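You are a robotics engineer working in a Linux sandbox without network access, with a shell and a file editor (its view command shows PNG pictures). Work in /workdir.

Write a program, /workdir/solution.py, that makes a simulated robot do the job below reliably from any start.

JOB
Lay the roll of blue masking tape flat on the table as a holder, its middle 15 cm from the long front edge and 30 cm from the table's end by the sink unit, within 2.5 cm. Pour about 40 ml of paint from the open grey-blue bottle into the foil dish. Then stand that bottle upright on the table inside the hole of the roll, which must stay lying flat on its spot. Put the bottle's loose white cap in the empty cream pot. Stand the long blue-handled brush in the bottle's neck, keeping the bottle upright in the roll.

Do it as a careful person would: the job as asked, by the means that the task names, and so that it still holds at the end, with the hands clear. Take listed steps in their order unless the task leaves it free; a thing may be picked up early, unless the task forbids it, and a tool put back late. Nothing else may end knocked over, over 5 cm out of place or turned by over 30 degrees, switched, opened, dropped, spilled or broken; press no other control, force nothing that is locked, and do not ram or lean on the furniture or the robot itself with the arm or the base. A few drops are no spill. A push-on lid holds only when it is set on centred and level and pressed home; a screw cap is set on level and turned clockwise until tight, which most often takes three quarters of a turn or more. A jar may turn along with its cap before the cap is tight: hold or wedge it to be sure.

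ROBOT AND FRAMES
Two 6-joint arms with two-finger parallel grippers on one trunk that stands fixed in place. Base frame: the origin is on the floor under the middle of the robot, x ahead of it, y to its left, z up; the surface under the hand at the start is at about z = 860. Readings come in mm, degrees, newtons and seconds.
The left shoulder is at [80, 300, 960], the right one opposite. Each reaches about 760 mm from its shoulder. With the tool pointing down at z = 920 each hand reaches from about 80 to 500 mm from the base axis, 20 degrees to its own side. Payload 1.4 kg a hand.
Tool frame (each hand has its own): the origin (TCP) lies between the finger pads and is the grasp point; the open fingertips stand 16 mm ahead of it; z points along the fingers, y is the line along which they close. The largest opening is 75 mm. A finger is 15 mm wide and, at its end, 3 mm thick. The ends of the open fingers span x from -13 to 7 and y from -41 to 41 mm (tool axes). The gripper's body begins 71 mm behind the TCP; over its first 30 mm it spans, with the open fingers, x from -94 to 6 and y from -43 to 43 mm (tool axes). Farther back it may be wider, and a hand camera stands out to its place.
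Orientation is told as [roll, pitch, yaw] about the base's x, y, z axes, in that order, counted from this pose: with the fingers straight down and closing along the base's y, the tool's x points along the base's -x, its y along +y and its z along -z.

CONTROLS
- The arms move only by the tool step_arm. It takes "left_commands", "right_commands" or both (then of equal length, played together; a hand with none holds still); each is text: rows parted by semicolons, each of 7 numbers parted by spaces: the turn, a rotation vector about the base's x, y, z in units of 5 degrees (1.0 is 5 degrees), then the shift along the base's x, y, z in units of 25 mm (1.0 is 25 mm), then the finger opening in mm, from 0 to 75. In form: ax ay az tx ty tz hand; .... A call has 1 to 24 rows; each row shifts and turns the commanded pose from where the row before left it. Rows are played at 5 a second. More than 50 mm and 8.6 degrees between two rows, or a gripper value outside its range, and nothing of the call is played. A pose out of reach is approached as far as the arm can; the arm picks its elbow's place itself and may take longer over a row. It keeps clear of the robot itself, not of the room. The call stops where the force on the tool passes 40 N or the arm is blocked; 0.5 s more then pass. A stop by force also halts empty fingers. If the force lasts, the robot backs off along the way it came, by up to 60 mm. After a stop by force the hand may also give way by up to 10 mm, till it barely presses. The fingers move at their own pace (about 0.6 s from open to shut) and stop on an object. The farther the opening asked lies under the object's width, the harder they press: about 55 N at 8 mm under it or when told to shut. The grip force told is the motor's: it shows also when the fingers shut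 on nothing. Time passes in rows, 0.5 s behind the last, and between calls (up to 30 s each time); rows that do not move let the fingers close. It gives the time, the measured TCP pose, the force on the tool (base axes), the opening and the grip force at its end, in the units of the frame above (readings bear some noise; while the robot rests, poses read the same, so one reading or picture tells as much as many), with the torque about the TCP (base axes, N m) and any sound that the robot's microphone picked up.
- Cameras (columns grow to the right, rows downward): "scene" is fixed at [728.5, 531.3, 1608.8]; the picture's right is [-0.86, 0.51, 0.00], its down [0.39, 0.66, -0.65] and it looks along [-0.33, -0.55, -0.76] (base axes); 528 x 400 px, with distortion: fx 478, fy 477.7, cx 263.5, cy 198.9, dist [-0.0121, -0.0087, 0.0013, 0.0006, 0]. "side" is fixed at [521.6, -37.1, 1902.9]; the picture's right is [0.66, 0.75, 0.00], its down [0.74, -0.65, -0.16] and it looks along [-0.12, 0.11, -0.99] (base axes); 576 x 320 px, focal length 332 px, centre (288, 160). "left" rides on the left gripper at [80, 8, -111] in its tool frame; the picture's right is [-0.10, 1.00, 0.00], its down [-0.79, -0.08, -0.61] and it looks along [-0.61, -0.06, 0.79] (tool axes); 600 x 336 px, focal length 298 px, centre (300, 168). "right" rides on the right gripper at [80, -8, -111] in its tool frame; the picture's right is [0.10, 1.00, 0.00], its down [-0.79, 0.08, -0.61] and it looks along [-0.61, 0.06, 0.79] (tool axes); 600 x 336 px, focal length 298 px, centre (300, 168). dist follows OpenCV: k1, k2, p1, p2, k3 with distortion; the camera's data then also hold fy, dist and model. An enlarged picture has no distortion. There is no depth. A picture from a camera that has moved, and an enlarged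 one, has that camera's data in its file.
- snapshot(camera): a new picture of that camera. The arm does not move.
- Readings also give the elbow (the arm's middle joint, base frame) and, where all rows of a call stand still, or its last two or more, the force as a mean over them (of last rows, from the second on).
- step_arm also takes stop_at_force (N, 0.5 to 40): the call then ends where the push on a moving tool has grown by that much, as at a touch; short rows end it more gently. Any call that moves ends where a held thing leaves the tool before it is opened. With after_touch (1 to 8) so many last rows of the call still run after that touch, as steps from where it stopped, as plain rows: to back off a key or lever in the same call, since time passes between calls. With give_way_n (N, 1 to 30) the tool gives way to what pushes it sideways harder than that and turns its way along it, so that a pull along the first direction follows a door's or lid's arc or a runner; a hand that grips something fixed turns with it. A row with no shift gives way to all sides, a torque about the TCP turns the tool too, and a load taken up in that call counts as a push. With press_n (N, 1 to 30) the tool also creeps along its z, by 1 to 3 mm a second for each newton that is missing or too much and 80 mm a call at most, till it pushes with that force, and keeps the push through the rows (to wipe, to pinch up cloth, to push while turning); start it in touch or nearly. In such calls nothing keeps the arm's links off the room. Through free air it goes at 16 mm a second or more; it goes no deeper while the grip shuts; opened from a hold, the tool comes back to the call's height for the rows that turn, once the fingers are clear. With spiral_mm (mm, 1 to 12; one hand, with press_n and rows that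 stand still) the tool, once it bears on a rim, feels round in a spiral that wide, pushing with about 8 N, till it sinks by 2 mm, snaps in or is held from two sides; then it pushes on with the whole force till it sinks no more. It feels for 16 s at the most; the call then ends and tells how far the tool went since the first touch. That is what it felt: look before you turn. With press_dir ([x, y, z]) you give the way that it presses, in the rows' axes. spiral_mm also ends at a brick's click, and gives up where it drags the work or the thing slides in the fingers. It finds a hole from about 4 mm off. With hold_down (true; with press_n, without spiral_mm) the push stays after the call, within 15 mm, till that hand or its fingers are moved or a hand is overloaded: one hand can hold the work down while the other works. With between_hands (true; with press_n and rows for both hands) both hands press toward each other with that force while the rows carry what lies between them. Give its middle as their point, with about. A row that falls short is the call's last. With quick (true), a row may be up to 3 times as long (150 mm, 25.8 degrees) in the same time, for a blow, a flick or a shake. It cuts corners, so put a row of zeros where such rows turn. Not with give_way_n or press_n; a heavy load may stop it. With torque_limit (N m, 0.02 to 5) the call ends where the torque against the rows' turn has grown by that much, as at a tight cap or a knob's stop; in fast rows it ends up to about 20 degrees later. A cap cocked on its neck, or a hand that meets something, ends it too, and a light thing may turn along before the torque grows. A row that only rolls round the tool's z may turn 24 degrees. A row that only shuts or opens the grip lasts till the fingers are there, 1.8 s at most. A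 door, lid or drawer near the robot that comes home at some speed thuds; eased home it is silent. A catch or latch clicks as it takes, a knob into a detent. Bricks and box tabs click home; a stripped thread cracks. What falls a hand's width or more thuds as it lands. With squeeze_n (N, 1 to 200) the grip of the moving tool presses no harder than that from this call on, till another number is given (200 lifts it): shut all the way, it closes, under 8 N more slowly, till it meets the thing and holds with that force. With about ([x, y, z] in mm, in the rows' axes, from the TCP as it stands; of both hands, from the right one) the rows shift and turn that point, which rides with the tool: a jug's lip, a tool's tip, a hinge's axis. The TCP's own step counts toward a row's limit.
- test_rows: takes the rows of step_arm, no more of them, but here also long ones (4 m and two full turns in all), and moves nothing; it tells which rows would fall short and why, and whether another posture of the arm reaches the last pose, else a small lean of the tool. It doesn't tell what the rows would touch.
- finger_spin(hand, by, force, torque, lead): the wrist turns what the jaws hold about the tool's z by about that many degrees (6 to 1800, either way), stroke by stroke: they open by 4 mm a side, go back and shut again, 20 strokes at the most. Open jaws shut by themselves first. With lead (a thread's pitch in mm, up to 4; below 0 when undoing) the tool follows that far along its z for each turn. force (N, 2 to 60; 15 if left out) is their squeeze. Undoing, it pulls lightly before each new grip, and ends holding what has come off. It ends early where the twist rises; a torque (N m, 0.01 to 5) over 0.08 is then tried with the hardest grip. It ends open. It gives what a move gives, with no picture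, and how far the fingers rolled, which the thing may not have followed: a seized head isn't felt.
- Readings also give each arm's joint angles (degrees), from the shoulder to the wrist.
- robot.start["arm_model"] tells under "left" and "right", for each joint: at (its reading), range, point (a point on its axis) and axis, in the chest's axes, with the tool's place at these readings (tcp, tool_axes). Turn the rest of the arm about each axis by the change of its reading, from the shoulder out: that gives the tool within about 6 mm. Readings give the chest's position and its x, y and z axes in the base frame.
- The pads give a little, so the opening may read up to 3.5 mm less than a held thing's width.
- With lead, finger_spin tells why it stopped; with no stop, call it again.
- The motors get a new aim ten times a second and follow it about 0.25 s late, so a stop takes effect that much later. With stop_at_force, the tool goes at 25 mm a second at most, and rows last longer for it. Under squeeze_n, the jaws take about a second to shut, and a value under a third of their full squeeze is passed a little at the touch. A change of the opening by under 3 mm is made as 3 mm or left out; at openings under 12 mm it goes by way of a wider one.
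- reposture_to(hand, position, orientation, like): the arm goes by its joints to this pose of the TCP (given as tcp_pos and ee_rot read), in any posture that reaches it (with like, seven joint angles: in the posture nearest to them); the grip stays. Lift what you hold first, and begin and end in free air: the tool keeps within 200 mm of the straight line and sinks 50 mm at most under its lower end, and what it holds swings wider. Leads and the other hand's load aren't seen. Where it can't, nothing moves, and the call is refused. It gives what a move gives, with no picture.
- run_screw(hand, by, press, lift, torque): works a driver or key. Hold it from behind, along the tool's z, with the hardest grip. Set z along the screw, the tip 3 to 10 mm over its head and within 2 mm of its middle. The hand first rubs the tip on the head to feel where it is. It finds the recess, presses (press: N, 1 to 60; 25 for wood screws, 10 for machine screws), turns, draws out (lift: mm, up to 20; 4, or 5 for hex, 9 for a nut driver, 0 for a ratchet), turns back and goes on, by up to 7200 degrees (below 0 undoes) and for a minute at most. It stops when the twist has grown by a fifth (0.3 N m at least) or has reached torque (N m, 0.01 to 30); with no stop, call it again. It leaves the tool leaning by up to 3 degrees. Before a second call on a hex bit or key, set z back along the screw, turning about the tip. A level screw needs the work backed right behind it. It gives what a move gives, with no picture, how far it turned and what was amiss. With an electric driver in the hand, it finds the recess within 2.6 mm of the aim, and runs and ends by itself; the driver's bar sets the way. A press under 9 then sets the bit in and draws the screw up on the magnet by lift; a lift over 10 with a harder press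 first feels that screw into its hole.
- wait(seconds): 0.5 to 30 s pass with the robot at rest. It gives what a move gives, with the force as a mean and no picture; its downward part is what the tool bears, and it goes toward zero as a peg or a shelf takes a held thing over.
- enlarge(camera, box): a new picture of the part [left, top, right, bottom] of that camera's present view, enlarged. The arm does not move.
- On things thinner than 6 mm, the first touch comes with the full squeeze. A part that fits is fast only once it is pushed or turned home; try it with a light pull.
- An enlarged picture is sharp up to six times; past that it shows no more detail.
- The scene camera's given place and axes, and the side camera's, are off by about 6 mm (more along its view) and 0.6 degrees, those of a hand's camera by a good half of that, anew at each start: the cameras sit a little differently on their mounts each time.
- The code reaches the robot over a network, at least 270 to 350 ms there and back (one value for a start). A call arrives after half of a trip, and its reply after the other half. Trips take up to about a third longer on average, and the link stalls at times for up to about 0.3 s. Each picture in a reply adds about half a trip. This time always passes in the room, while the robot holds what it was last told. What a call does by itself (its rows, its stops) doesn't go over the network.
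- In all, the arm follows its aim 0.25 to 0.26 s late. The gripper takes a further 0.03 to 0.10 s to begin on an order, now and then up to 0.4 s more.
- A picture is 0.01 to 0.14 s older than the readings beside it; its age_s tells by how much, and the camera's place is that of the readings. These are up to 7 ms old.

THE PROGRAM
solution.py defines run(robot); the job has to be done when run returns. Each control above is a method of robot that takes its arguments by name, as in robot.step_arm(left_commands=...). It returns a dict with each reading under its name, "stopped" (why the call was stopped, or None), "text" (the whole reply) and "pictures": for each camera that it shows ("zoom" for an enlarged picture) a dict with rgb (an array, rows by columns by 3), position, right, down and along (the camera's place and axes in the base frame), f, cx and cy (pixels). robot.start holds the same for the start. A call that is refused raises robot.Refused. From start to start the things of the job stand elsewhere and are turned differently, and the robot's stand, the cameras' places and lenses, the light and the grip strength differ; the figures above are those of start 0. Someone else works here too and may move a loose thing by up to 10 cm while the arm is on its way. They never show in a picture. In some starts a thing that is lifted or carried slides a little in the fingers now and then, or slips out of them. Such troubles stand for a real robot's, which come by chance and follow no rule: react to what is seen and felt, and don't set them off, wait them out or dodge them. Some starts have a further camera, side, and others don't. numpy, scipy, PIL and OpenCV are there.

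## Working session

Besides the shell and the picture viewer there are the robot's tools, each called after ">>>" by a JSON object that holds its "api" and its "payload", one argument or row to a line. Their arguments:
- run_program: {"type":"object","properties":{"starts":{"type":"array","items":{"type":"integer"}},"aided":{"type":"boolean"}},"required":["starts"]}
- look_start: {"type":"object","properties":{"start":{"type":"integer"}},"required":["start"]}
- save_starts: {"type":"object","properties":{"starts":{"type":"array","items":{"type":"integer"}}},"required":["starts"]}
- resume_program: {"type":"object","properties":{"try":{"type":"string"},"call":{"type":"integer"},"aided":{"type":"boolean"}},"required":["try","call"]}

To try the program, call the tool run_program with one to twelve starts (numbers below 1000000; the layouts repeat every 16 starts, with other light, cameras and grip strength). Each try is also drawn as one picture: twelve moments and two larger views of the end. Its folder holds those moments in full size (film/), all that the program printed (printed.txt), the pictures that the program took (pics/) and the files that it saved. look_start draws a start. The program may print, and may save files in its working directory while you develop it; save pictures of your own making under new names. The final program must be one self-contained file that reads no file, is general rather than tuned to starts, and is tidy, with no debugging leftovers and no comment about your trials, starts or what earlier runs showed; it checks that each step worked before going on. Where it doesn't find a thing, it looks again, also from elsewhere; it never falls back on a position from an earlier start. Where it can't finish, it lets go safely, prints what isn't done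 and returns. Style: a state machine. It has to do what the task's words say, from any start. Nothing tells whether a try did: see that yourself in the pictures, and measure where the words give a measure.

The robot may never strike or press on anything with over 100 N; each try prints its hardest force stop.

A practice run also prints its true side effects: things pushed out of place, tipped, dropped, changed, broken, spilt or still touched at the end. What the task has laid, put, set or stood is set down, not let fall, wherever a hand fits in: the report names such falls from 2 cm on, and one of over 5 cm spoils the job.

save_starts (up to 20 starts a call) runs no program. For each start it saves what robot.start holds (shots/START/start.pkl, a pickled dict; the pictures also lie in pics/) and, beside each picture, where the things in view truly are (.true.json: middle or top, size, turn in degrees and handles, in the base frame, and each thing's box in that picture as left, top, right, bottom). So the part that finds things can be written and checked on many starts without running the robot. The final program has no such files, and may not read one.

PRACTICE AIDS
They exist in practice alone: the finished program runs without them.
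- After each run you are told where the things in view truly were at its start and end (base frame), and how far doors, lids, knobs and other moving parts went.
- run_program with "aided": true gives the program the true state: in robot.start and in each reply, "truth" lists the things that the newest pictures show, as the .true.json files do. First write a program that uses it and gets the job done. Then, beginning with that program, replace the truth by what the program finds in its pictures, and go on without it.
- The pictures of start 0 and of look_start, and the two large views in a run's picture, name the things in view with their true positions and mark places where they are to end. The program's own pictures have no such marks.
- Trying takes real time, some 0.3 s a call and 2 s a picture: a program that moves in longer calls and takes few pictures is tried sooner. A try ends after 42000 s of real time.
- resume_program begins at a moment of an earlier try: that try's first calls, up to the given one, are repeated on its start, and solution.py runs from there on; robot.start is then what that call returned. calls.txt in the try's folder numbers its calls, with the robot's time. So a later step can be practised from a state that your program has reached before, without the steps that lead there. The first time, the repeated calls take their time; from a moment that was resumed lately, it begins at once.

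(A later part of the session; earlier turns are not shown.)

```bash
cd /workdir/dev; cat parts/60_scene.py; cat parts/65_planner.py
```

```text
# ----------------------------------------------------------------------------------------------------
# Finding and following the things and the table's corner
# ----------------------------------------------------------------------------------------------------

CONFIRMED, FOUND, PLAIN = 0.33, 0.45, 0.62     # least quality of a fit: where expected, when sought, when not sought
ROUGH = np.diag(np.square([2.0, 2.0, 2.0, 5.0, 5.0, 5.0]))
REACH = 740.0
TAPE_SPOT = np.array([150.0, -300.0, 0.0])     # from the table's corner: in from the front edge, and along it

# Where a thing rests in the vessel that it is meant for, and how surely.
BERTHS = {"cap": ("pot", shift(4 * Z), [0, 0, 0, 8, 8, 1]),
          "brush": ("bottle", shift(229 * Z) @ turn(X, 180.0), [6, 6, 0, 12, 12, 4])}

POOL_RADIUS, POOL_DEPTH = 44.0, 6.8      # the thick paint stands this deep while it spreads over the dish's floor
POOL_GRID = vector(*np.meshgrid(*2 * [np.linspace(-POOL_RADIUS, POOL_RADIUS, 60)]), 0.75 * POOL_DEPTH)


class Scene:
    def __init__(self, belief, arms):
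        self.belief, self.arms = belief, arms
        self.top = TableTop(belief)
        self.things = {name: Thing(belief, name, shape) for name, shape in SHAPES.items()}
        self.corner = Body(belief, "corner", TABLE_WIRE)     # x runs in from the front edge, y out over the sink end
        spots = vector(*grid(np.arange(250, 800, 4), np.arange(-700, 700, 4)), 0)
        self.spots = spots[np.min([length((spots - arm.chain.root)[:, :2]) for arm in arms], 0) < REACH]

    def others(self, *things):
        return [thing for thing in self.things.values() if thing.known and thing not in things]

    def visibility(self, view, thing=None):
        """A test of which points a view shows, past the other things and the other arm."""
        eye = origin(view.pose())
        blockers = [(other.shape, inverse(other.pose())) for other in self.others(thing)]
        balls = np.vstack([arm.bulk(load=False) for arm in self.arms if arm is not view.arm])

        def visible(points):
            result = shadowed(points, eye, balls, 0)
            for shape, back in blockers:
                local, local_eye = place(back, points), place(back, eye[None])[0]
                near = length(np.cross(unit(local - local_eye), shape.height / 2 * Z - local_eye)) < shape.size / 2 + 2
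                if near.any():
                    result[near] |= shape.covers(local[near], local_eye)
            return view.shows(points) & ~result

        return visible

    def prior(self, view, body):
        """How the belief's errors move a body in a view, and the spread that they and the fit's own give."""
        view.arm.fade_play(view.q)
        frame, middle, floor = body.pose(), body.middle, body.shape.floor
        jacobian = self.belief.jacobian(body.errors(frame)) - self.belief.jacobian(view.errors(frame))
        sight = middle - origin(view.pose())
        facing = shift(middle) @ turn(Z, bearing(sight)) @ turn(Y, np.degrees(np.arccos(unit(sight)[2])))
        root = adjoint(facing, frame) * [floor[0], floor[0], floor[0] / 2, floor[1], floor[1], floor[2] * length(sight)]
        return jacobian, jacobian @ self.belief.covariance @ jacobian.T + root @ root.T

    def follow(self, view, body, search=None, visible=None, slack=np.zeros(6)):
        """Fits a body where it is expected, give or take some slack, and takes the fit in if it is a good one."""
        jacobian, spread = self.prior(view, body)
        spread += np.diag(np.square(slack))
        fit = Fit(view, body.shape, body.pose(), spread, visible or self.visibility(view, body))
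        fit.run(spread if search is None else search)
        fit.good = fit.quality > CONFIRMED and fit.twist @ np.linalg.solve(spread, fit.twist) < 30
        if fit.good:
            self.belief.loosen(body.name, slack)
            self.belief.update(jacobian, spread, fit.twist, fit.information)
        return fit

    def check_mount(self, view):
        """Learns from the open fingers in a picture how the camera sits on the hand."""
        fingers = Body(self.belief, "fingers", finger_wire(view.arm.gap))
        fingers.attach(view.arm, np.eye(4), np.zeros(6))
        return self.follow(view, fingers, visible=lambda points: view.shows(points, past_fingers=False))

    def find_corner(self, views):
        """Finds the table's front edge and its sink end as the lines on its top that the views agree on."""
        def support(frames, line):
            """By frame, the mean edge agreement along a line; the frames' last index steps across the line."""
            total, count = 0, 0
            for view in views:
                seen = view.shows(place(frames.reshape(-1, 4, 4), line).reshape(-1, 3)).reshape(frames.shape[:-2] + (-1,))
                layer = view.layer(1)
                pixels, normals = view.edge_pixels(inverse(view.pose()) @ frames, line, unit(line[-1] - line[0]))
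                total = total + maximum_filter1d(np.sum(layer.agreement(layer.outlines, pixels, normals) * seen, -1), 5)
                count = count + maximum_filter1d(seen.sum(-1), 5)
            return total / (count + 20)

        inner = min(thing.middle[0] for thing in self.others())
        yaws, steps = np.arange(-6, 6.1, 0.75)[:, None], np.arange(0, 400, 2.0)
        frames = self.top.pose() @ shift(vector(inner + 30 - steps, 0, 0)) @ turn(Z, yaws) @ shift(400 * Y)
        scores = support(frames, FRONT_EDGE[:65])
        front = frames[np.unravel_index(scores.argmax(), scores.shape)]
        inner = max(place(inverse(front), thing.middle[None])[0, 1] for thing in self.others())
        frames = front @ shift((inner + 1.5 * steps[:, None]) * Y)
        end_scores = support(frames, END_EDGE)
        if min(scores.max(), end_scores.max()) > 0.22:
            corner = inverse(self.top.pose()) @ frames[end_scores.argmax()]
            self.corner.attach(self.top, corner, [0, 0, 0.6, 5, 5, 0])
            for view in views:
                self.follow(view, self.corner)

    def appraise(self, view, thing, guess):
        """The quality and the resting pose of a thing's fit near a guess, whatever is believed of it."""
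        fit = Fit(view, thing.shape, self.top.pose() @ guess, 4 * ROUGH, self.visibility(view, thing)).run(ROUGH)
        eye, axis = origin(view.pose()), np.array([0 * Z, thing.shape.height * Z])
        ends, heights = place(fit.pose, axis), place(self.top.pose() @ guess, axis)[:, 2:]
        ends = eye + (ends - eye) * (heights - eye[2]) / (ends[:, 2:] - eye[2])
        return fit.quality, thing.resting_pose(ends.mean(0), bearing(ends[1] - ends[0]))

    def candidates(self, view, thing, near=None):
        """(quality, resting pose) of the places in a view that look like a thing, the best first."""
        spots = self.spots if near is None else self.spots[length((self.spots - near)[:, :2]) < 180]
        result = []
        for guess in likely_poses(view, thing, self.top, spots, 4):
            ways = [guess, guess @ END_FOR_END] if thing.shape.lying else [guess]
            result.append(max((self.appraise(view, thing, way) for way in ways), key=itemgetter(0)))
        return sorted(result, key=itemgetter(0), reverse=True)

    def adopt(self, view, thing, offset):
        thing.rest(self.top, offset, 25.0)
        return self.follow(view, thing, ROUGH)

    def discover(self, view, thing, least=FOUND):
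        """Searches a view for a thing that is not where it was."""
        found = self.candidates(view, thing, thing.middle)
        return bool(found) and found[0][0] > least and self.adopt(view, thing, found[0][1]).good

    def review(self, view, wanted=None):
        """Brings up to date what a view shows, searching for what has plainly gone.  Gives the things seen."""
        if view.arm.gap > 20 and not view.arm.load:
            self.check_mount(view)
        things = sorted(self.others(), key=lambda thing: thing is not wanted)
        fits = {thing: self.follow(view, thing) for thing in things}
        seen = {thing for thing in things if fits[thing].good}
        for thing in things:
            gone = fits[thing].share > 0.7 and fits[thing].quality < 0.2
            if thing not in seen and thing.carrier is self.top and (gone or thing is wanted):
                if self.discover(view, thing, FOUND if thing is wanted else PLAIN):
                    seen.add(thing)
        return seen

    def survey(self, views, sought):
        """Places some things where most views agree on them, and fits all in every view.  Gives those placed."""
        placed = []
        for thing in sought:
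            found = [(quality, offset, view) for view in views for quality, offset in self.candidates(view, thing)]
            if found:
                middles = place(np.array([offset for _, offset, _ in found]), thing.shape.height / 2 * Z[None])[:, 0]
                qualities = np.array([quality for quality, _, _ in found])
                support = (length(middles[:, None] - middles) < 45) @ qualities ** 3 + qualities
                quality, offset, view = found[np.argmax(support * (qualities > FOUND))]
                if quality > FOUND:
                    self.adopt(view, thing, offset)
                    placed.append(thing)
        for view in views:
            for thing in self.others():
                self.follow(view, thing)
        return placed

    def let_fall(self, thing, sigma):
        """Takes it that a thing which has left a hand rests right under it: on the table, or in what it is meant for."""
        offset = thing.resting_pose(thing.middle, bearing(axis_of(thing.pose(), 2)))
        thing.rest(self.top, offset, sigma)
        if thing.name in BERTHS:
            vessel, offset, sigma = BERTHS[thing.name]
            if self.things[vessel].distance(thing.middle) < 0:
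                thing.attach(self.things[vessel], offset, sigma)

    def paint(self, view):
        """The millilitres of paint in the dish, by the floor that they cover, and the share of that floor in view."""
        dish = self.things["dish"]
        points, eye = place(dish.pose(), POOL_GRID), origin(inverse(dish.pose()) @ view.pose())
        at_rim = POOL_GRID + (eye - POOL_GRID) * (dish.shape.height - POOL_GRID[..., 2:]) / (eye - POOL_GRID)[..., 2:]
        floor = length(POOL_GRID[..., :2]) < POOL_RADIUS
        shown = self.visibility(view, dish)(points.reshape(-1, 3)).reshape(floor.shape)
        shown &= floor & (length(at_rim[..., :2]) < dish.shape.radius - 6)
        painted = view.layer(1).colour(view.project(place(inverse(view.pose()), points)), PAINT) > 0.5
        nearest_shown = distance_transform_edt(~shown, return_distances=False, return_indices=True)
        painted = binary_opening(painted[tuple(nearest_shown)] & floor, np.ones((4, 4)))
        pool = np.zeros(floor.shape, np.uint8)
        if painted.any():
            patches = cv2.findContours(painted.astype(np.uint8), cv2.RETR_EXTERNAL, cv2.CHAIN_APPROX_NONE)[0]
            cv2.fillConvexPoly(pool, cv2.convexHull(max(patches, key=cv2.contourArea)), 1)
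        return pool[floor].mean() * np.pi * POOL_RADIUS ** 2 * POOL_DEPTH / 1000, shown[floor].mean()


def shadowed(points, eye, balls, margin):
    """Whether a ball lies on the sight line before each point, from an eye or from each of a stack of eyes."""
    rays, to_balls = points - eye[..., None, :], balls[:, :3] - eye[..., None, :]
    along = unit(rays) @ np.swapaxes(to_balls, -1, -2)
    aside = np.sum(to_balls ** 2, -1)[..., None, :] - along ** 2
    return np.any((aside < (balls[:, 3] + margin) ** 2) & (along > 0) & (along < length(rays)[..., None]), -1)


# ----------------------------------------------------------------------------------------------------
# Planning
# ----------------------------------------------------------------------------------------------------

ROOM = 20.0                            # clearance that counts as plenty
BACK_OF_TABLE = ((255, 12), (295, 100))     # from this far behind the front edge, other things stand this high
SIGHT = heading(113)[[0, 2, 1]]        # a line of sight, in the tool frame, that passes well over the fingers


@dataclass
class Options:
    """Ways to do a move: poses by way and by station along it, and how well each way is liked."""
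    ways: np.ndarray
    merit: np.ndarray
    gap: float
    touching: tuple = ()               # what the fingers and their load are meant to come near
    swept: np.ndarray = None           # balls that the other arm is going to pass through


@dataclass
class Plan:
    score: float
    index: int = None
    way: np.ndarray = None

    def __bool__(self):
        return self.way is not None


NO_PLAN = Plan(-np.inf)
best_of = partial(max, key=attrgetter("score"), default=NO_PLAN)


class Planner:
    def __init__(self, scene):
        self.scene = scene

    def other(self, arm):
        return next(other for other in self.scene.arms if other is not arm)

    def clearance(self, arm, q, gap, held, touching=(), swept=None):
        """The least distance of an arm from anything, for stacks of true joint angles."""
        scene, balls = self.scene, arm.balls(q, gap, held)
        centres, radii, exempt = balls[..., :3], balls[..., 3], 1000 * balls[..., 4]
        heights = centres[..., 2] - scene.top.height
        gaps = [heights + exempt * (scene.top in touching) - radii]
        gaps += [thing.distance(centres) + exempt * (thing in touching) - radii
                 for thing in scene.others(held and held.thing)]
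        if scene.corner.known:
            depths = (centres - origin(scene.corner.pose())) @ axis_of(scene.corner.pose(), 0)
            for start, height in BACK_OF_TABLE:
                gap = np.maximum(start - depths, heights - height) - radii
                gaps.append(np.maximum(gap, 5 + gap / 15))
        bulk = self.other(arm).bulk() if swept is None else swept
        apart = (cdist(centres.reshape(-1, 3), bulk[:, :3]) - bulk[:, 3]).min(1)
        gaps.append(apart.reshape(radii.shape) - radii - 25)
        return np.min(gaps, 0).min(-1)

    @staticmethod
    def hopes(arm, options):
        """The joint angles of each way, and its merit less what it lacks in joint travel to spare."""
        q = arm.chain.joints(options.ways)
        margins = arm.chain.margin(q).min(-1)
        strain = np.abs(q[..., 4:] - [90, 0]).sum(-1).max(-1)
        return q, np.where(margins > 2.5, options.merit - 1.5 * np.maximum(10 - margins, 0) - 0.03 * strain, -np.inf)

    def choose(self, arm, options, held=None):
        """The way of the tool with the best sum of merit, joint travel to spare and clearance."""
        q, hopes = self.hopes(arm, options)
        order, best = np.argsort(-hopes)[:np.isfinite(hopes).sum()], NO_PLAN
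        for batch in np.array_split(order, len(order) // 20 + 1)[:25]:
            if not len(batch) or best.score >= hopes[batch[0]]:
                break
            rooms = self.clearance(arm, q[batch], options.gap, held, options.touching, options.swept).min(-1)
            scores = np.where(rooms > 1, hopes[batch] - 40 * ramp(rooms, ROOM, 0) ** 2, -np.inf)
            if scores.max() > best.score:
                best = Plan(scores.max(), batch[scores.argmax()], options.ways[batch[scores.argmax()]])
        return best

    def route(self, arm, goal, gap=None):
        """The shortest of some raised and drawn-in paths of joint angles that keeps clear on its way to a pose."""
        ends = np.array([arm.true_joints(arm.aim), arm.chain.joints(goal)])
        rise, back = grid([0, 40, 90, 150, 220], [0, 60, 130, 220])
        offsets = rise[:, None, None] * Z - back[:, None, None] * heading(ends[:, 0])
        vias = arm.chain.joints(shift(offsets) @ arm.chain.tool(ends))
        firsts, lasts = (vias[(arm.chain.margin(vias[:, k]) > 2) | (rise + back == 0), k] for k in (0, 1))
        paths = np.array([[ends[0], first, last, ends[1]] for first in firsts for last in lasts])
        paths = paths[np.argsort(length(np.diff(origin(arm.chain.tool(paths)), axis=1)).sum(1))]
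        gap = max(arm.gap, arm.gap if gap is None else gap)
        at_ends = self.clearance(arm, ends, gap, arm.held)
        best, best_shortfall = None, np.inf
        for path in paths[:200]:
            counts = 2 + (np.abs(np.diff(path, axis=0)) * [3, 2, 2, 1, 1, 0.5]).max(1).astype(int) // 6
            q = np.vstack([np.linspace(a, b, count) for a, b, count in zip(path, path[1:], counts)])
            from_ends = length(origin(arm.chain.tool(q))[:, None] - origin(arm.chain.tool(ends)))
            wanted = np.minimum((at_ends - 2 + 0.15 * from_ends).min(1), 1.5 * ROOM)
            shortfall = (wanted - self.clearance(arm, q, gap, arm.held)).max()
            if shortfall < best_shortfall - 1:
                best, best_shortfall = path, shortfall
            if best_shortfall < 1:
                break
        if best_shortfall > 15:
            raise Setback(f"no clear path for the {arm.side} arm")
        return best[1:]

    def vantage(self, arm, points, things, distance, rise, shunned=(), beside=()):
        """A pose from which the camera sees some points of some things, from about a distance and an elevation.

        It looks another way than the `shunned` lines of sight, as far as it can.  It keeps clear of the other
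        arm, also in the poses `beside`, and sees past it in those.
        """
        other, target = self.other(arm), points.mean(0)
        postures = np.vstack([other.true_joints(), other.chain.joints(np.reshape(beside, (-1, 4, 4)))])
        azimuth, tilt, roll, far = grid(np.arange(-75, 76, 15), np.arange(-20, 101, 10), np.arange(-90, 91, 30),
                                        distance * np.array([1, 1.2, 1.45, 1.75, 2.1]))
        turned = tool_pose(np.zeros(3), bearing(target - arm.chain.root) + azimuth, tilt, roll)
        sights = turned[:, :3, :3] @ SIGHT
        eyes = target - far[:, None] * sights
        tools = shift(eyes) @ turned @ shift(-origin(arm.camera.offset))
        merit = -0.6 * np.abs(np.degrees(np.arcsin(-sights[:, 2])) - rise) - 30 * np.log(far / distance)
        for sight in shunned:
            merit += 0.6 * np.minimum(np.degrees(np.arccos(np.clip(sights @ sight, -1, 1))), 60)
        keep = arm.chain.margin(arm.chain.joints(tools)) > 3
        blockers = [other.bulk(q, load=other.load not in things) for q in postures[min(len(beside), 1):]]
        blockers += [thing.balls() for thing in self.scene.others(other.load, *things)]
        framed = arm.lens.frames(place(inverse(tools[keep] @ arm.camera.offset), points), border=15)
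        hidden = np.any([shadowed(points, eyes[keep], balls, 4) for balls in blockers], 0)
        merit = merit[keep] + 90 * (framed & ~hidden).mean(1)
        return self.choose(arm, Options(tools[keep, None], merit, SHUT, swept=other.bulk(postures)))
```

```bash
cd /workdir/dev; cat parts/70_grips.py; cat harness.py; cat calls.py
```

```text
# ----------------------------------------------------------------------------------------------------
# Ways to hold the things and to put them in their places.  A grip is the tool's pose in the thing's frame.
# ----------------------------------------------------------------------------------------------------

POUR_ANGLES = np.array([0, 25, 45, 60, 70, 80, 90, 100.0])
LIP_HEIGHTS = np.array([195, 178, 150, 122, 102, 84, 75, 72.0])
CAP_RELEASE, BRUSH_RELEASE = 35.0, 50.0                      # the openings that these are let go with
BRUSH_DEPTHS = np.array([-35, -10, 25, 60, 100, 140.0])      # of the bristles' tip under the bottle's lip


@dataclass
class Handling:
    width: float             # between the fingers
    opening: float
    squeeze: float           # N
    mass: float              # kg
    grips: np.ndarray
    merits: np.ndarray
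    watched: bool = False    # whether it takes the other hand's camera to see how the thing sits


def tape_handling():
    """By its wall, one finger in the hole."""
    tilt, side = grid([0, 15, 25, 35, 45], [-1, 1])
    height = 4 + FINGERTIP * np.cos(np.radians(tilt)) + 4 * np.sin(np.radians(tilt))
    return Handling(18, 42, 25, 0.1, tool_pose(vector(0, 46 * side, height), 0, tilt), -0.15 * tilt)


def bottle_handling():
    """From the side, over its middle."""
    tilt, height = grid([62, 70, 78], [80, 90, 100])
    merits = -0.2 * np.abs(tilt - 72) - 0.2 * (height - 80)
    return Handling(51, WIDE_OPEN, 30, 0.27, tool_pose(vector(0, 0, height), 0, tilt), merits, watched=True)


def cap_handling():
    """By the very fingertips, so that it can be lowered deep into the pot."""
    tilt = np.array([0.0, 15, 30, 45])
    return Handling(30, 56, 12, 0.0, tool_pose(11 * Z, 0, tilt) @ shift((4 - FINGERTIP) * Z), -0.1 * tilt)


def brush_handling():
    """Across the handle, with the bristles toward the camera's side or away from it."""
    along, pitch, roll = grid([57, 110], np.arange(-20, 51, 10), [0, 180])
    lying = shift(along[:, None] * Z) @ turn(Y, -90.0)
    grips = lying @ tool_pose(np.zeros(3), 180.0, pitch, roll) @ shift((3.5 - FINGERTIP) * Z)
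    return Handling(6, 32, 20, 0.0, grips, -0.15 * np.abs(pitch))


HANDLINGS = {"tape": tape_handling(), "bottle": bottle_handling(), "cap": cap_handling(), "brush": brush_handling()}


def along_fingers(tools, distances):
    return tools[:, None] @ shift(np.asarray(distances, float)[:, None] * Z)


def raised(tools, heights):
    return shift(np.asarray(heights, float)[:, None] * Z) @ tools[:, None]


def at_rest(thing, poses, grip, merits=0.0):
    """The tool's poses, and their merits, for a thing that rests in any of some poses and is spun about its axis."""
    spins = np.arange(-20, 21, 5.0) if thing.shape.lying else np.arange(0, 360, 10.0)
    tools = poses[:, None] @ turn(Z, spins) @ grip
    merits = np.broadcast_to(merits, len(poses))[:, None] - 0.6 * np.abs(spins) * thing.shape.lying
    return tools.reshape(-1, 4, 4), merits.ravel()


def to_pick(scene, thing, grip, poses=None):
    """Stations: well before the thing, just before it, at it, and lifted."""
    tools, merit = at_rest(thing, thing.pose()[None] if poses is None else poses, grip)
    ways = np.concatenate([along_fingers(tools, [-85, -30, 0]), raised(tools, [30])], 1)
    return Options(ways, merit, HANDLINGS[thing.name].opening, (thing, scene.top))


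def to_set_down(scene, thing, poses, grip, merits=0.0, hover=30, into=None):
    """Stations: over the place, down on it, and drawn back."""
    tools, merit = at_rest(thing, poses, grip, merits)
    ways = np.concatenate([raised(tools, [hover, 0]), along_fingers(tools, [-75])], 1)
    return Options(ways, merit, HANDLINGS[thing.name].opening, (scene.top, into))


def tipped(scene, direction, spin, angles):
    """Poses of the bottle as it tips toward a direction, with its lip over the dish."""
    bottle, dish = scene.things["bottle"], scene.things["dish"]
    lip = vector(np.interp(angles, [0, 45, 80], [0, 15, 8]), 0, np.interp(angles, POUR_ANGLES, LIP_HEIGHTS))
    to_lip = shift(np.array([bottle.shape.profile[-1][0], 0, bottle.shape.height]))
    facing = shift(origin(dish.pose())) @ turn(Z, direction)
    return facing[..., None, :, :] @ shift(lip) @ turn(Y, angles) @ inverse(to_lip) @ turn(Z, spin)[..., None, :, :]


def pour_ways(scene, arm, grip):
    """Directions to tip the bottle in that have the hand beside the line of the pour, their spins and their merits.

    The best has the mouth toward the other arm, whose camera watches the dish.
    """
    dish, watcher = scene.things["dish"].middle, arm.chain.root * [1, -1, 1]
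    azimuth, side, skew = grid(np.arange(-60, 61, 10), [-1, 1], [-15, 0, 15])
    directions = bearing(dish - arm.chain.root) + azimuth + 90 * side
    merits = 10 * heading(directions) @ unit(watcher - dish) - 0.2 * np.abs(skew)
    return directions, skew - 90 * side - bearing(axis_of(grip, 2)), merits


def to_pour(scene, arm, grip):
    """Stations: the bottle at each of POUR_ANGLES."""
    directions, spins, merits = pour_ways(scene, arm, grip)
    return Options(tipped(scene, directions, spins, POUR_ANGLES) @ grip, merits, HANDLINGS["bottle"].width)


def into_pot(scene, _, grip):
    """Stations: before the pot, over its rim, and as deep in it as the fingers fit."""
    cap, pot = scene.things["cap"], scene.things["pot"]
    azimuth, tilt, roll = grid(np.arange(-90, 91, 15), np.arange(0, 61, 7.5), np.arange(-90, 91, 30))
    turned = tool_pose(np.zeros(3), azimuth, tilt, roll)
    hand = hand_balls(CAP_RELEASE, np.zeros(3))
    rims = 15.3 * heading(np.arange(0, 360, 30)) + np.array([0, cap.shape.height])[:, None, None] * Z
    points = place(turned, np.vstack([hand[hand[:, 4] > 0, :3], place(inverse(grip), rims.reshape(-1, 3))]))
    lowest = points[..., 2].min(1)
    heights = points[..., 2] - lowest[:, None]
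    cap_tilt = np.degrees(np.arccos(np.clip(axis_of(turned @ inverse(grip), 2)[:, 2], -1, 1)))
    ways, merits = [], []
    for level in np.arange(12, 48, 4.0):
        walls = np.interp(level + heights, [0, 60, 62, 68], [26, 31, 31, 100])
        centres = np.zeros((len(turned), 2))
        for step in 12 * 0.8 ** np.arange(20):
            offsets = points[..., :2] - centres[:, None]
            tightest = np.arange(len(turned)), np.argmin(walls - length(offsets), 1)
            centres += step * unit(offsets[tightest])
        spare = np.min(walls - length(points[..., :2] - centres[:, None]), 1)
        tools = shift(origin(pot.pose()) + np.c_[-centres, level - lowest]) @ turned
        over = shift((pot.shape.height + 12 - level) * Z) @ tools
        ways.append(np.concatenate([along_fingers(over, [-45, 0]), tools[:, None]], 1))
        merits.append(np.where(spare > 1.5, 30 - level - 5 * np.maximum(4.5 - spare, 0) - 0.15 * cap_tilt, -np.inf))
    return Options(np.concatenate(ways), np.concatenate(merits), CAP_RELEASE, (pot,))


def into_bottle(scene, arm, grip):
    """Stations: the brush's tip at each of BRUSH_DEPTHS, and the hand drawn back."""
    brush, bottle = scene.things["brush"], scene.things["bottle"]
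    neck = place(bottle.pose(), (bottle.shape.height - 4) * Z[None])[0]
    azimuth, first, last = grid(np.arange(-40, 41, 10), [-8, 0, 6, 12, 18], [-7, -3, 0, 5])
    leans = first[:, None] + (last - first)[:, None] * ramp(BRUSH_DEPTHS, 25, 120)
    facing = shift(neck) @ turn(Z, bearing(neck - arm.chain.root) + azimuth)
    poses = facing[:, None] @ turn(Y, 180 - leans) @ shift((BRUSH_DEPTHS[:, None] - 4 - brush.shape.height) * Z)
    tools = poses @ turn(Z, 180 - bearing(axis_of(grip, 2))) @ grip
    ways = np.concatenate([tools, along_fingers(tools[:, -1], [-50])], 1)
    fits = grip[2, 3] < brush.shape.height - BRUSH_DEPTHS[-1] - 12
    merits = np.where(fits, -0.6 * np.abs(first) - 0.5 * np.abs(last), -np.inf)
    return Options(ways, merits, BRUSH_RELEASE, (bottle, scene.top, scene.things["tape"]))


# ---- development harness (not part of the final program) ----
import sys as _sys, pickle as _pickle, time as _time, traceback as _tb
_sys.path.insert(0,'/workdir/dev')
_NAMES={'tape':'masking tape','bottle':'paint bottle','dish':'foil dish','cap':'paint bottle cap','pot':'mixing pot','brush':'art brush'}
class _Proxy:
    def __init__(s,robot): s._r=robot; s.start=robot.start; s.Refused=robot.Refused; s.log=[]; s.truth={}; s.t=0; s.npic=0; s.see(robot.start)
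    def see(s,r):
        s.t=r.get('t',s.t)
        for t in r.get('truth',[]) or []: s.truth[t['name']]=t
    def __getattr__(s,name):
        def call(**k):
            w=_time.time(); r=getattr(s._r,name)(**k); r['wall']=_time.time()-w; s.log.append((name,k,r)); s.see(r)
            if r.get('pictures'): s.npic+=1
            if r.get('stopped'): print('   STOPPED call',len(s.log),r['stopped'])
            for l in r.get('text','').split('\n'):
                if 'sound' in l or 'hear' in l: print('   SOUND call',len(s.log),l)
            return r
        return call
_T0=_time.time(); _P=None; _CROPS=[]; _JOB=None
def _crop(fit,label,size=200):
    v=fit.view; u=v.project(place(fit.now,fit.template.points)); u=np.clip(u,-100,700); c=(u.min(0)+u.max(0))/2; h=np.ptp(u,axis=0).max()*.6+8; k=size/2/h
    M=np.array([[k,0,size/2-k*c[0]],[0,k,size/2-k*c[1]]]); im=cv2.warpAffine(np.ascontiguousarray(v.rgb[...,::-1]),M,(size,size),flags=cv2.INTER_LINEAR)
    for p,sh in zip(u,fit.edge_shown):
        if sh: cv2.circle(im,tuple(int(round(a)) for a in M@[*p,1]),1 if size>300 else 0,(0,255,0) if fit.good else (0,0,255),-1)
    cv2.putText(im,label,(2,12),0,.42,(0,255,255),1); return im
_follow=Scene.follow
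def _logged_follow(self,view,body,*a,**k):
    fit=_follow(self,view,body,*a,**k)
    if fit.share>0.2 and _P is not None and not _QUIET[0]:
        m=fit.twist@np.linalg.solve(fit.spread,fit.twist); t=_P.truth.get(_NAMES.get(body.name))
        print(f"      fit p{_P.npic} {view.arm.side[0]} {body.name:7s} {'ok ' if fit.good else 'BAD'} q={fit.quality:.2f} c={fit.colour:.2f} o={fit.outline:.2f} sh={fit.share:.2f} m={m:.1f} d={fit.distance:.0f}",body.middle.round(1),('err',(body.middle-t['centre']).round(1)) if t else '')
        if body.name not in('fingers','corner'): _CROPS.append(_crop(fit,f'p{_P.npic} {body.name} {fit.quality:.2f} m{m:.0f}'))
    return fit
Scene.follow=_logged_follow
_QUIET=[False]
def _trace(cls,name,show=lambda a,r:'',quiet=False):
    f=getattr(cls,name)
    def g(self,*a,**k):
        t0=_time.process_time(); q=_QUIET[0]; _QUIET[0]=q or quiet
        try: r=f(self,*a,**k)
        finally: _QUIET[0]=q
        if _P is not None: print(f'   [{len(_P.log)} t={_P.t:.0f} w={_time.time()-_T0:.0f}] {name} cpu={_time.process_time()-t0:.1f}',show((self,)+a,r))
        return r
    setattr(cls,name,g)
def _tool(T): return f'at {origin(T).round()} tilt {np.degrees(np.arccos(-T[2,2])):.0f} az {bearing(axis_of(T,2)):.0f}'
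_trace(Scene,'survey',lambda a,r:{t.name:t.middle.round().tolist() for t in a[0].others()},True)
_trace(Scene,'find_corner',lambda a,r:origin(a[0].corner.pose()).round() if a[0].corner.known else None,True)
_trace(Scene,'discover',lambda a,r:(a[2].name,r))
_trace(Worker,'travel',lambda a,r:(a[1].side,_tool(a[2]),a[1].q.round().tolist()))
_trace(Worker,'best_grip',lambda a,r:(a[1].name,round(float(r.score),1),r.way and (r.way[0].side,_tool(r.way[1]))))
_trace(Worker,'plan_for',lambda a,r:(round(float(r.score),1),_tool(r.way[-1])))
_trace(Arm,'settle',lambda a,r:round(float(a[0].miss()),1))
_trace(Arm,'creep',lambda a,r:(origin(a[0].chain.tool(a[0].q))-origin(a[0].chain.tool(a[0].aim))).round(1))
_trace(Arm,'grip',lambda a,r:(a[0].gap,_tool(a[0].pose())))
_trace(Worker,'make_handy',lambda a,r:r)
_trace(Worker,'handy_places',lambda a,r:(len(r[0]),round(float(r[2]),1)))
_trace(Worker,'sits_well',lambda a,r:(r,untwist(inverse(a[0].taken_with)@a[1].grip_pose).round(1)))
_trace(Worker,'recover'); _trace(Worker,'put_aside'); _trace(Worker,'find',lambda a,r:a[1].name)
_paint=Scene.paint; _PCROPS=[]
def _logged_paint(self,view):
    r=_paint(self,view); b=self.things['bottle']; a=np.degrees(np.arccos(axis_of(b.pose(),2)[2]))
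    print(f'      paint t={_P.t:.1f} angle={a:.1f} ml={r[0]:.1f} share={r[1]:.2f}')
    im=cv2.resize(np.ascontiguousarray(view.rgb[...,::-1]),(300,168),interpolation=cv2.INTER_AREA); cv2.putText(im,f'{a:.0f}deg {r[0]:.1f}ml {r[1]:.2f}',(2,12),0,.45,(0,255,255),1); _PCROPS.append(im)
    _PREC.append(dict(jpg=cv2.imencode('.png',view.rgb)[1],cam=view.pose(),f=view.focal,c=view.centre,dish=self.things['dish'].pose(),ang=a,ml=r[0],share=r[1],t=_P.t))
    return r
Scene.paint=_logged_paint; _PREC=[]
for _n in ('survey','lay_tape','pour','stand_bottle','stow_cap','stand_brush','inspect'): _trace(Job,_n,lambda a,r:'=======================')
def _save():
    from mont import mont
    for _,_,r in _P.log:
        for p in (r.get('pictures') or {}).values(): p['jpg']=cv2.imencode('.png',p.pop('rgb'))[1]
    _pickle.dump({'start':_P.start,'log':_P.log},open('log.pkl','wb'))
    if _PCROPS:
        c=_PCROPS[:1]+_PCROPS[-19:]; c=c+[c[0]*0]*(-len(c)%5); cv2.imwrite('paint.jpg',np.vstack([np.hstack(c[j:j+5]) for j in range(0,len(c),5)])); _pickle.dump(_PREC,open('paint.pkl','wb'))
    for i in range(0,len(_CROPS),40):
        c=_CROPS[i:i+40]; c=c+[c[0]*0]*(-len(c)%8); cv2.imwrite(f'crops{i//40}.jpg',np.vstack([np.hstack(c[j:j+8]) for j in range(0,len(c),8)]))
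def main(robot):
    global _JOB
    _JOB=Job(robot); _JOB.run()
def run(robot):
    global _P
    real=_sys.stdout; _sys.stdout=open('out.txt','w',buffering=1); np.set_printoptions(precision=2,suppress=True,linewidth=200,legacy='1.25' if np.__version__>'2' else False)
    _P=_Proxy(robot)
    try: main(_P)
    except Exception: _tb.print_exc(file=_sys.stdout); print(_tb.format_exc()[-400:],file=real)
    finally: _save(); _sys.stdout.close(); _sys.stdout=real
    print(''.join(l[:110].rstrip()+'\n' for l in open('out.txt') if not l.startswith(' '))[-700:]+(f'ml={_JOB.poured:.1f}' if _JOB else ''))
import pickle,sys,glob,numpy as np
L=pickle.load(open(glob.glob(f'/workdir/runs/{sys.argv[1]}*')[0]+'/log.pkl','rb'))['log']
for i in range(int(sys.argv[2]),int(sys.argv[3])+1):
    n,k,r=L[i-1]; s='right' if 'right_commands' in k or k.get('camera')=='right' else 'left'
    tr={t['name']:t for t in r.get('truth',[]) or []}; t=tr.get(sys.argv[4]) if len(sys.argv)>4 else None
    print(i,n,s,r.get('t'),len(k.get(s+'_commands','').split(';')),r.get(s+'_tcp_pos'),r.get(s+'_ee_rot'),r.get(s+'_ft_force'),r.get(s+'_finger_gap'),r.get(s+'_grip_force'),(t['centre'],t.get('tilt')) if t else '',[l for l in r['text'].split('\n') if 'ound' in l or 'thud' in l])
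```

```bash
cd /workdir/dev; grep -v "fit p" ../runs/018_start168/out.txt | cut -c1-170 | sed -n '30,110p'; cat ../runs/018_start168/printed.txt | tail -20; ls ../runs/018_start168
```

```text
   [57 t=150 w=178] travel cpu=0.0 ('left', 'at [ 300.  300. 1070.] tilt 15 az 0', [-1.0, -8.0, 89.0, 80.0, 91.0, 6.0])
   [59 t=150 w=181] best_grip cpu=0.4 ('bottle', -0.8, ('right', 'at [ 0.  0. 80.] tilt 70 az 0'))
   [60 t=155 w=185] travel cpu=0.0 ('right', 'at [ 493. -103.  969.] tilt 70 az 21', [25.0, 7.0, 128.0, -25.0, 96.0, 6.0])
   [64 t=165 w=193] settle cpu=0.0 1.4
   [67 t=170 w=199] creep cpu=0.0 [ 0.2 -0.3  0.6]
   [68 t=172 w=202] grip cpu=0.0 (49.0, 'at [568. -74. 939.] tilt 70 az 21')
   STOPPED call 70 stopped in row 7 (right hand): the held thing left the tool; the commanded pose is now the measured one
Setback while trying to pour the paint into the dish: stopped in row 7 (right hand): the held thing left the tool; the commanded pose is now the measured one
   [71 t=180 w=213] grip cpu=0.0 (44.0, 'at [574. -70. 987.] tilt 73 az 21')
   [71 t=180 w=213] recover cpu=0.0 
   [73 t=187 w=224] travel cpu=0.0 ('left', 'at [ 517.   46. 1091.] tilt 40 az -51', [-30.0, 31.0, 46.0, 61.0, 105.0, 84.0])
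   [74 t=187 w=226] sits_well cpu=0.2 (False, array([ -2.3,  -1.1,   6.3, -20.4, -12.9,  -2.2]))
   [76 t=196 w=237] travel cpu=0.0 ('left', 'at [ 300.  300. 1070.] tilt 15 az 0', [-1.0, -7.0, 89.0, 80.0, 91.0, 7.0])
   [76 t=196 w=237] plan_for cpu=0.0 (-1.9, 'at [ 509. -113.  984.] tilt 71 az 22')
   [77 t=198 w=240] travel cpu=0.0 ('right', 'at [574. -86. 990.] tilt 71 az 22', [21.0, 21.0, 106.0, -19.0, 91.0, 12.0])
   [78 t=201 w=245] settle cpu=0.0 1.3
   [80 t=210 w=258] travel cpu=0.0 ('left', 'at [ 513.   51. 1062.] tilt 50 az -52', [-28.0, 13.0, 89.0, 28.0, 109.0, 113.0])
   [87 t=227 w=288] settle cpu=0.0 10.6
   [89 t=230 w=294] creep cpu=0.0 [ 7.4  3.2 23.1]
Setback while trying to pour the paint into the dish: the bottle does not get down to the table
   [93 t=239 w=309] grip cpu=0.0 (42.8, 'at [572. -83. 991.] tilt 69 az 22')
   [93 t=239 w=309] recover cpu=0.0 
   [94 t=241 w=312] travel cpu=0.0 ('left', 'at [ 466.   42. 1033.] tilt 60 az -37', [-38.0, 3.0, 116.0, -2.0, 90.0, 96.0])
   [95 t=241 w=314] sits_well cpu=0.1 (False, array([ -2.1,   3.4,   5.7, -29.4, -12.6,  -0.4]))
   [97 t=250 w=326] travel cpu=0.0 ('left', 'at [ 300.  300. 1070.] tilt 15 az 0', [-1.0, -7.0, 89.0, 80.0, 91.0, 7.0])
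   [97 t=250 w=326] plan_for cpu=0.0 (-1.1, 'at [ 515. -110.  997.] tilt 67 az 22')
   [98 t=252 w=329] travel cpu=0.0 ('right', 'at [579. -84. 997.] tilt 67 az 22', [21.0, 21.0, 100.0, -7.0, 90.0, 12.0])
   [102 t=265 w=348] settle cpu=0.0 7.1
   [104 t=272 w=360] travel cpu=0.0 ('left', 'at [ 465.   31. 1044.] tilt 50 az -37', [-39.0, 10.0, 95.0, 23.0, 90.0, 66.0])
   [111 t=289 w=388] settle cpu=0.0 9.0
   [113 t=293 w=393] creep cpu=0.0 [ 8.5  3.9 21.6]
Setback while trying to pour the paint into the dish: the bottle does not get down to the table
   [117 t=303 w=409] grip cpu=0.0 (40.9, 'at [581. -83. 992.] tilt 62 az 23')
   [117 t=303 w=409] recover cpu=0.0 
   [118 t=305 w=411] travel cpu=0.0 ('left', 'at [ 465.   33. 1041.] tilt 50 az -37', [-38.0, 10.0, 95.0, 23.0, 90.0, 66.0])
   [119 t=305 w=413] sits_well cpu=0.1 (False, array([ -2.3,   7.8,   6.4, -36.1, -13.7,   0.6]))
   [121 t=312 w=425] travel cpu=0.0 ('left', 'at [ 300.  300. 1070.] tilt 15 az 0', [-1.0, -7.0, 88.0, 80.0, 91.0, 7.0])
   [121 t=312 w=425] plan_for cpu=0.0 (-0.5, 'at [ 521. -110. 1008.] tilt 62 az 23')
   [122 t=314 w=427] travel cpu=0.0 ('right', 'at [ 583.  -84. 1003.] tilt 62 az 23', [21.0, 24.0, 91.0, 4.0, 90.0, 12.0])
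   [126 t=327 w=446] settle cpu=0.0 11.1
   [128 t=334 w=458] travel cpu=0.0 ('left', 'at [ 464.   31. 1040.] tilt 50 az -37', [-39.0, 10.0, 95.0, 22.0, 90.0, 66.0])
   STOPPED call 132 stopped in row 1 (right hand): the held thing left the tool; the commanded pose is now the measured one
Setback while trying to pour the paint into the dish: stopped in row 1 (right hand): the held thing left the tool; the commanded pose is now the measured one
   [134 t=344 w=474] grip cpu=0.0 (21.4, 'at [ 582.  -83. 1000.] tilt 58 az 23')
   [134 t=344 w=474] recover cpu=0.0 
   [135 t=346 w=478] travel cpu=0.0 ('left', 'at [ 440.    2. 1045.] tilt 50 az -22', [-48.0, 14.0, 87.0, 28.0, 71.0, 50.0])
   [136 t=346 w=480] sits_well cpu=0.1 (False, array([ -2.7,  10.9,   7.3, -43.6, -14.5,   5.8]))
   [137 t=351 w=489] travel cpu=0.0 ('left', 'at [ 300.  300. 1070.] tilt 15 az 0', [-1.0, -7.0, 88.0, 81.0, 91.0, 6.0])
   [137 t=351 w=489] plan_for cpu=0.0 (-1.4, 'at [ 531. -108. 1017.] tilt 59 az 24')
   [138 t=353 w=492] travel cpu=0.0 ('right', 'at [ 590.  -82. 1008.] tilt 59 az 24', [20.0, 27.0, 84.0, 12.0, 89.0, 13.0])
   [142 t=366 w=514] settle cpu=0.0 7.2
   [143 t=371 w=522] travel cpu=0.0 ('left', 'at [ 442.    4. 1043.] tilt 50 az -22', [-48.0, 14.0, 87.0, 27.0, 72.0, 49.0])
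   [150 t=388 w=551] settle cpu=0.0 9.8
   [152 t=392 w=557] creep cpu=0.0 [ 8.9  2.6 23.1]
Setback while trying to pour the paint into the dish: the bottle does not get down to the table
   [156 t=400 w=567] grip cpu=0.0 (20.8, 'at [ 590.  -81. 1004.] tilt 59 az 24')
   [156 t=400 w=567] recover cpu=0.0 
   [157 t=402 w=570] travel cpu=0.0 ('left', 'at [ 480.   22. 1068.] tilt 40 az -37', [-39.0, 23.0, 64.0, 49.0, 91.0, 65.0])
   [158 t=402 w=572] sits_well cpu=0.2 (False, array([ -1.8,   3.5,   5. , -45. , -11.7,  -1.8]))
   [160 t=410 w=582] travel cpu=0.0 ('left', 'at [ 300.  300. 1070.] tilt 15 az 0', [-1.0, -7.0, 88.0, 81.0, 91.0, 6.0])
   [160 t=410 w=582] plan_for cpu=0.0 (-1.0, 'at [ 519. -107. 1012.] tilt 67 az 22')
   [161 t=412 w=586] travel cpu=0.0 ('right', 'at [ 583.  -81. 1012.] tilt 67 az 22', [22.0, 22.0, 95.0, -4.0, 91.0, 11.0])
   [165 t=425 w=605] settle cpu=0.0 0.5
   [166 t=430 w=613] travel cpu=0.0 ('left', 'at [ 443.    4. 1049.] tilt 50 az -22', [-48.0, 14.0, 85.0, 29.0, 72.0, 49.0])
   [173 t=447 w=639] settle cpu=0.0 6.0
   [175 t=451 w=644] creep cpu=0.0 [ 5.4  2.3 19.6]
Setback while trying to pour the paint into the dish: the bottle does not get down to the table
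   [179 t=460 w=658] grip cpu=0.0 (20.5, 'at [ 585.  -81. 1002.] tilt 64 az 22')
   [179 t=460 w=658] recover cpu=0.0 
   [180 t=466 w=665] travel cpu=0.0 ('left', 'at [ 300.  300. 1070.] tilt 15 az 0', [-1.0, -7.0, 88.0, 81.0, 91.0, 6.0])
   [185 t=481 w=687] settle cpu=0.0 4.5
   [187 t=484 w=692] creep cpu=0.0 [ 5.4  2.6 18.4]
   [189 t=489 w=699] grip cpu=0.0 (75.0, 'at [581. -82. 959.] tilt 60 az 22')
   [190 t=492 w=701] put_aside cpu=0.1 
   [191 t=496 w=705] travel cpu=0.0 ('right', 'at [ 300. -300. 1070.] tilt 15 az 0', [-1.0, -7.0, 95.0, 81.0, 91.0, 4.0])
Not done: pour the paint into the dish; stand the bottle in the roll; put the cap in the pot; stand the brush in the bottle; check the result
solution.py:723: RuntimeWarning: Mean of empty slice.
  self.share = self.edge_shown.mean()
numpy/_core/_methods.py:144: RuntimeWarning: invalid value encountered in scalar divide
  ret = ret.dtype.type(ret / rcount)
ying to pour the paint into the dish: stopped in row 7 (right hand): the held thing left the t
Setback while trying to pour the paint into the dish: the bottle does not get down to the table
Setback while trying to pour the paint into the dish: the bottle does not get down to the table
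Setback while trying to pour the paint into the dish: stopped in row 1 (right hand): the held thing left the t
Setback while trying to pour the paint into the dish: the bottle does not get down to the table
Setback while trying to pour the paint into the dish: the bottle does not get down to the table
Not done: pour the paint into the dish; stand the bottle in the roll; put the cap in the pot; stand the brush
ml=0.0
calls.txt
crops0.jpg
crops1.jpg
film
film.png
log.pkl
out.txt
pics
printed.txt
solution.py
```

```bash
cd /workdir/dev; cat parts/30_kinematics.py; grep -n "PAINT\|def colour" -A3 parts/40_things.py parts/50_vision.py | head -70
```

```text
# ----------------------------------------------------------------------------------------------------
# The build of an arm
# ----------------------------------------------------------------------------------------------------

JOINT_LIMITS = np.array([[-148, 148], [-88, 118], [2, 175], [-88, 88], [2, 178], [-118, 118]], float)
SHOULDER_OFFSET, UPPER_ARM, FOREARM, FOREARM_BEND, WRIST_LINK = 20.0, 264.0, 252.3, -13.75, 73.9
WRIST_TO_TCP = np.array([44.0, 0.0, 166.4])

# Cuts across a finger from its tip back: tool z, lowest and highest tool x, thickness.
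FINGER_CUTS = np.array([[16, -4, 4, 3], [0, -10, 5, 4.5], [-11, -18, 5, 7], [-36, -38, 6, 15],
                        [-52, -58, 7, 21.5], [-71, -94, 7, 23]], float)
FINGERTIP = FINGER_CUTS[0, 0]
SHUT, WIDE_OPEN = 0.0, 75.0


class Chain:
    """Closed-form kinematics: a turning base, three parallel joints and a two-joint wrist."""

    def __init__(self, root):
        self.root = np.array(root, float)

    def forward(self, q):
        """The tool's pose, and a point on each joint's axis with that axis, for stacks of joint angles."""
        out = heading(q[..., 0])
        side = np.cross(Z, out)

        def link(pitch):
            return np.sin(np.radians(pitch))[..., None] * out + np.cos(np.radians(pitch))[..., None] * Z

        pitch = q[..., 1] + q[..., 2] + q[..., 3]
        shoulder = self.root + SHOULDER_OFFSET * out
        elbow = shoulder + UPPER_ARM * link(q[..., 1])
        knuckle = elbow + FOREARM * link(q[..., 1] + q[..., 2] + FOREARM_BEND)
        wrist = knuckle + WRIST_LINK * link(pitch)
        hinge = link(pitch + 90)
        straight = pose(np.stack([hinge, side, link(pitch)], -1), wrist)
        tool = straight @ turn(X, q[..., 4] - 90) @ turn(Z, q[..., 5]) @ shift(WRIST_TO_TCP)
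        points = np.stack([self.root + 0 * out, shoulder, elbow, knuckle, wrist, wrist], -2)
        axes = np.stack([Z + 0 * out, side, side, side, hinge, axis_of(tool, 2)], -2)
        return tool, points, axes

    def tool(self, q):
        return self.forward(q)[0]

    def joints(self, tool):
        """Joint angles for stacks of tool poses; a pose out of reach gives an elbow past its limit."""
        wrist = origin(tool) - tool[..., :3, :3] @ WRIST_TO_TCP - self.root
        base = bearing(wrist)
        out, ahead = heading(base), axis_of(tool, 2)
        swing = np.degrees(np.arcsin(np.clip(-np.sum(ahead * np.cross(Z, out), -1), -1, 1)))
        pitch = (np.arctan2(np.sum(ahead * out, -1), ahead[..., 2]) + 1) % (2 * np.pi) - 1
        hinge = np.cos(pitch)[..., None] * out - np.sin(pitch)[..., None] * Z
        roll = np.degrees(np.arctan2(-np.sum(hinge * axis_of(tool, 1), -1), np.sum(hinge * axis_of(tool, 0), -1)))
        far = length(wrist[..., :2]) - SHOULDER_OFFSET - WRIST_LINK * np.sin(pitch)
        high = wrist[..., 2] - WRIST_LINK * np.cos(pitch)
        cosine = (far ** 2 + high ** 2 - UPPER_ARM ** 2 - FOREARM ** 2) / (2 * UPPER_ARM * FOREARM)
        bend = np.arccos(np.clip(cosine, -1, 1))
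        upper = np.degrees(np.arctan2(far, high) - np.arctan2(FOREARM * np.sin(bend), UPPER_ARM + FOREARM * np.cos(bend)))
        elbow = np.degrees(bend) - FOREARM_BEND
        knuckle = np.degrees(pitch) - upper - elbow
        return np.stack([base, upper, np.where(cosine < 1, elbow, 0.0), knuckle, swing + 90, roll], -1)

    @staticmethod
    def margin(q):
        """Degrees that are left to the nearest joint limit or to a stretched elbow."""
        to_limit = np.minimum(q - JOINT_LIMITS[:, 0], JOINT_LIMITS[:, 1] - q).min(-1)
        return np.minimum(to_limit, (q[..., 2] + FOREARM_BEND - 8) / 3)


def finger_corners(gap, cuts=FINGER_CUTS):
    """Corners of both fingers in the tool frame, by finger, cut and corner."""
    return np.array([[[(x, side * (gap / 2 + y), z) for x in (low, high) for y in (0, thick)]
                      for z, low, high, thick in cuts] for side in (-1, 1)])


def hand_balls(gap, camera):
    """Balls (x, y, z, radius, may touch) in the tool frame that outline the fingers, the palm and the camera."""
    heights = np.r_[16:-40:-8, -48:-72:-11]
    cuts = np.stack([np.interp(-heights, -FINGER_CUTS[:, 0], column) for column in FINGER_CUTS.T], -1)
    corners = finger_corners(gap, cuts)
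    fingers = np.concatenate([corners, (corners[:, :, :2] + corners[:, :, 2:]) / 2], 2).reshape(-1, 3)
    half = max(gap / 2 + 10, 32)
    palm = vector(*grid(np.linspace(-80, -7, 4), np.linspace(-half, half, 5), [-86]))
    stalk = np.linspace([10, 0, -125], camera, 4)[:-1]
    parts = [(fingers, 0.5, 1), (palm, 16, 0), (stalk, 10, 0), (camera[None], 22, 0),
             (vector(-WRIST_TO_TCP[0], 0, [-125, -145]), 42, 0)]
    return np.vstack([np.c_[points, np.tile(rest, (len(points), 1))] for points, *rest in parts])


parts/40_things.py:5:BLUE, NAVY, CREAM, PALE, TEAL, ORANGE, PAINT, GRAIN = range(8)
parts/40_things.py-6-OUTWARD, UPWARD, INWARD = 0, 90, 180
parts/40_things.py-7-
parts/40_things.py-8-
--
parts/50_vision.py:53:        """How much each pixel looks BLUE, NAVY, CREAM, PALE, TEAL, ORANGE, like PAINT and like the foil's GRAIN."""
parts/50_vision.py-54-        r, g, b = np.moveaxis(blur(self.rgb, 0.6), 2, 0)
parts/50_vision.py-55-        most, least = np.maximum(np.maximum(r, g), b), np.minimum(np.minimum(r, g), b)
parts/50_vision.py-56-        yellow = (g - b - np.abs(r - g) / 2) / (most + 20)
--
parts/50_vision.py:77:    def colour(self, pixels, cues):
parts/50_vision.py-78-        index = np.clip((pixels + 0.5) * self.scale, 0, np.array(self.rgb.shape[1::-1]) - 1).astype(int)
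parts/50_vision.py-79-        return self.cues[index[..., 1], index[..., 0], cues]
parts/50_vision.py-80-
```

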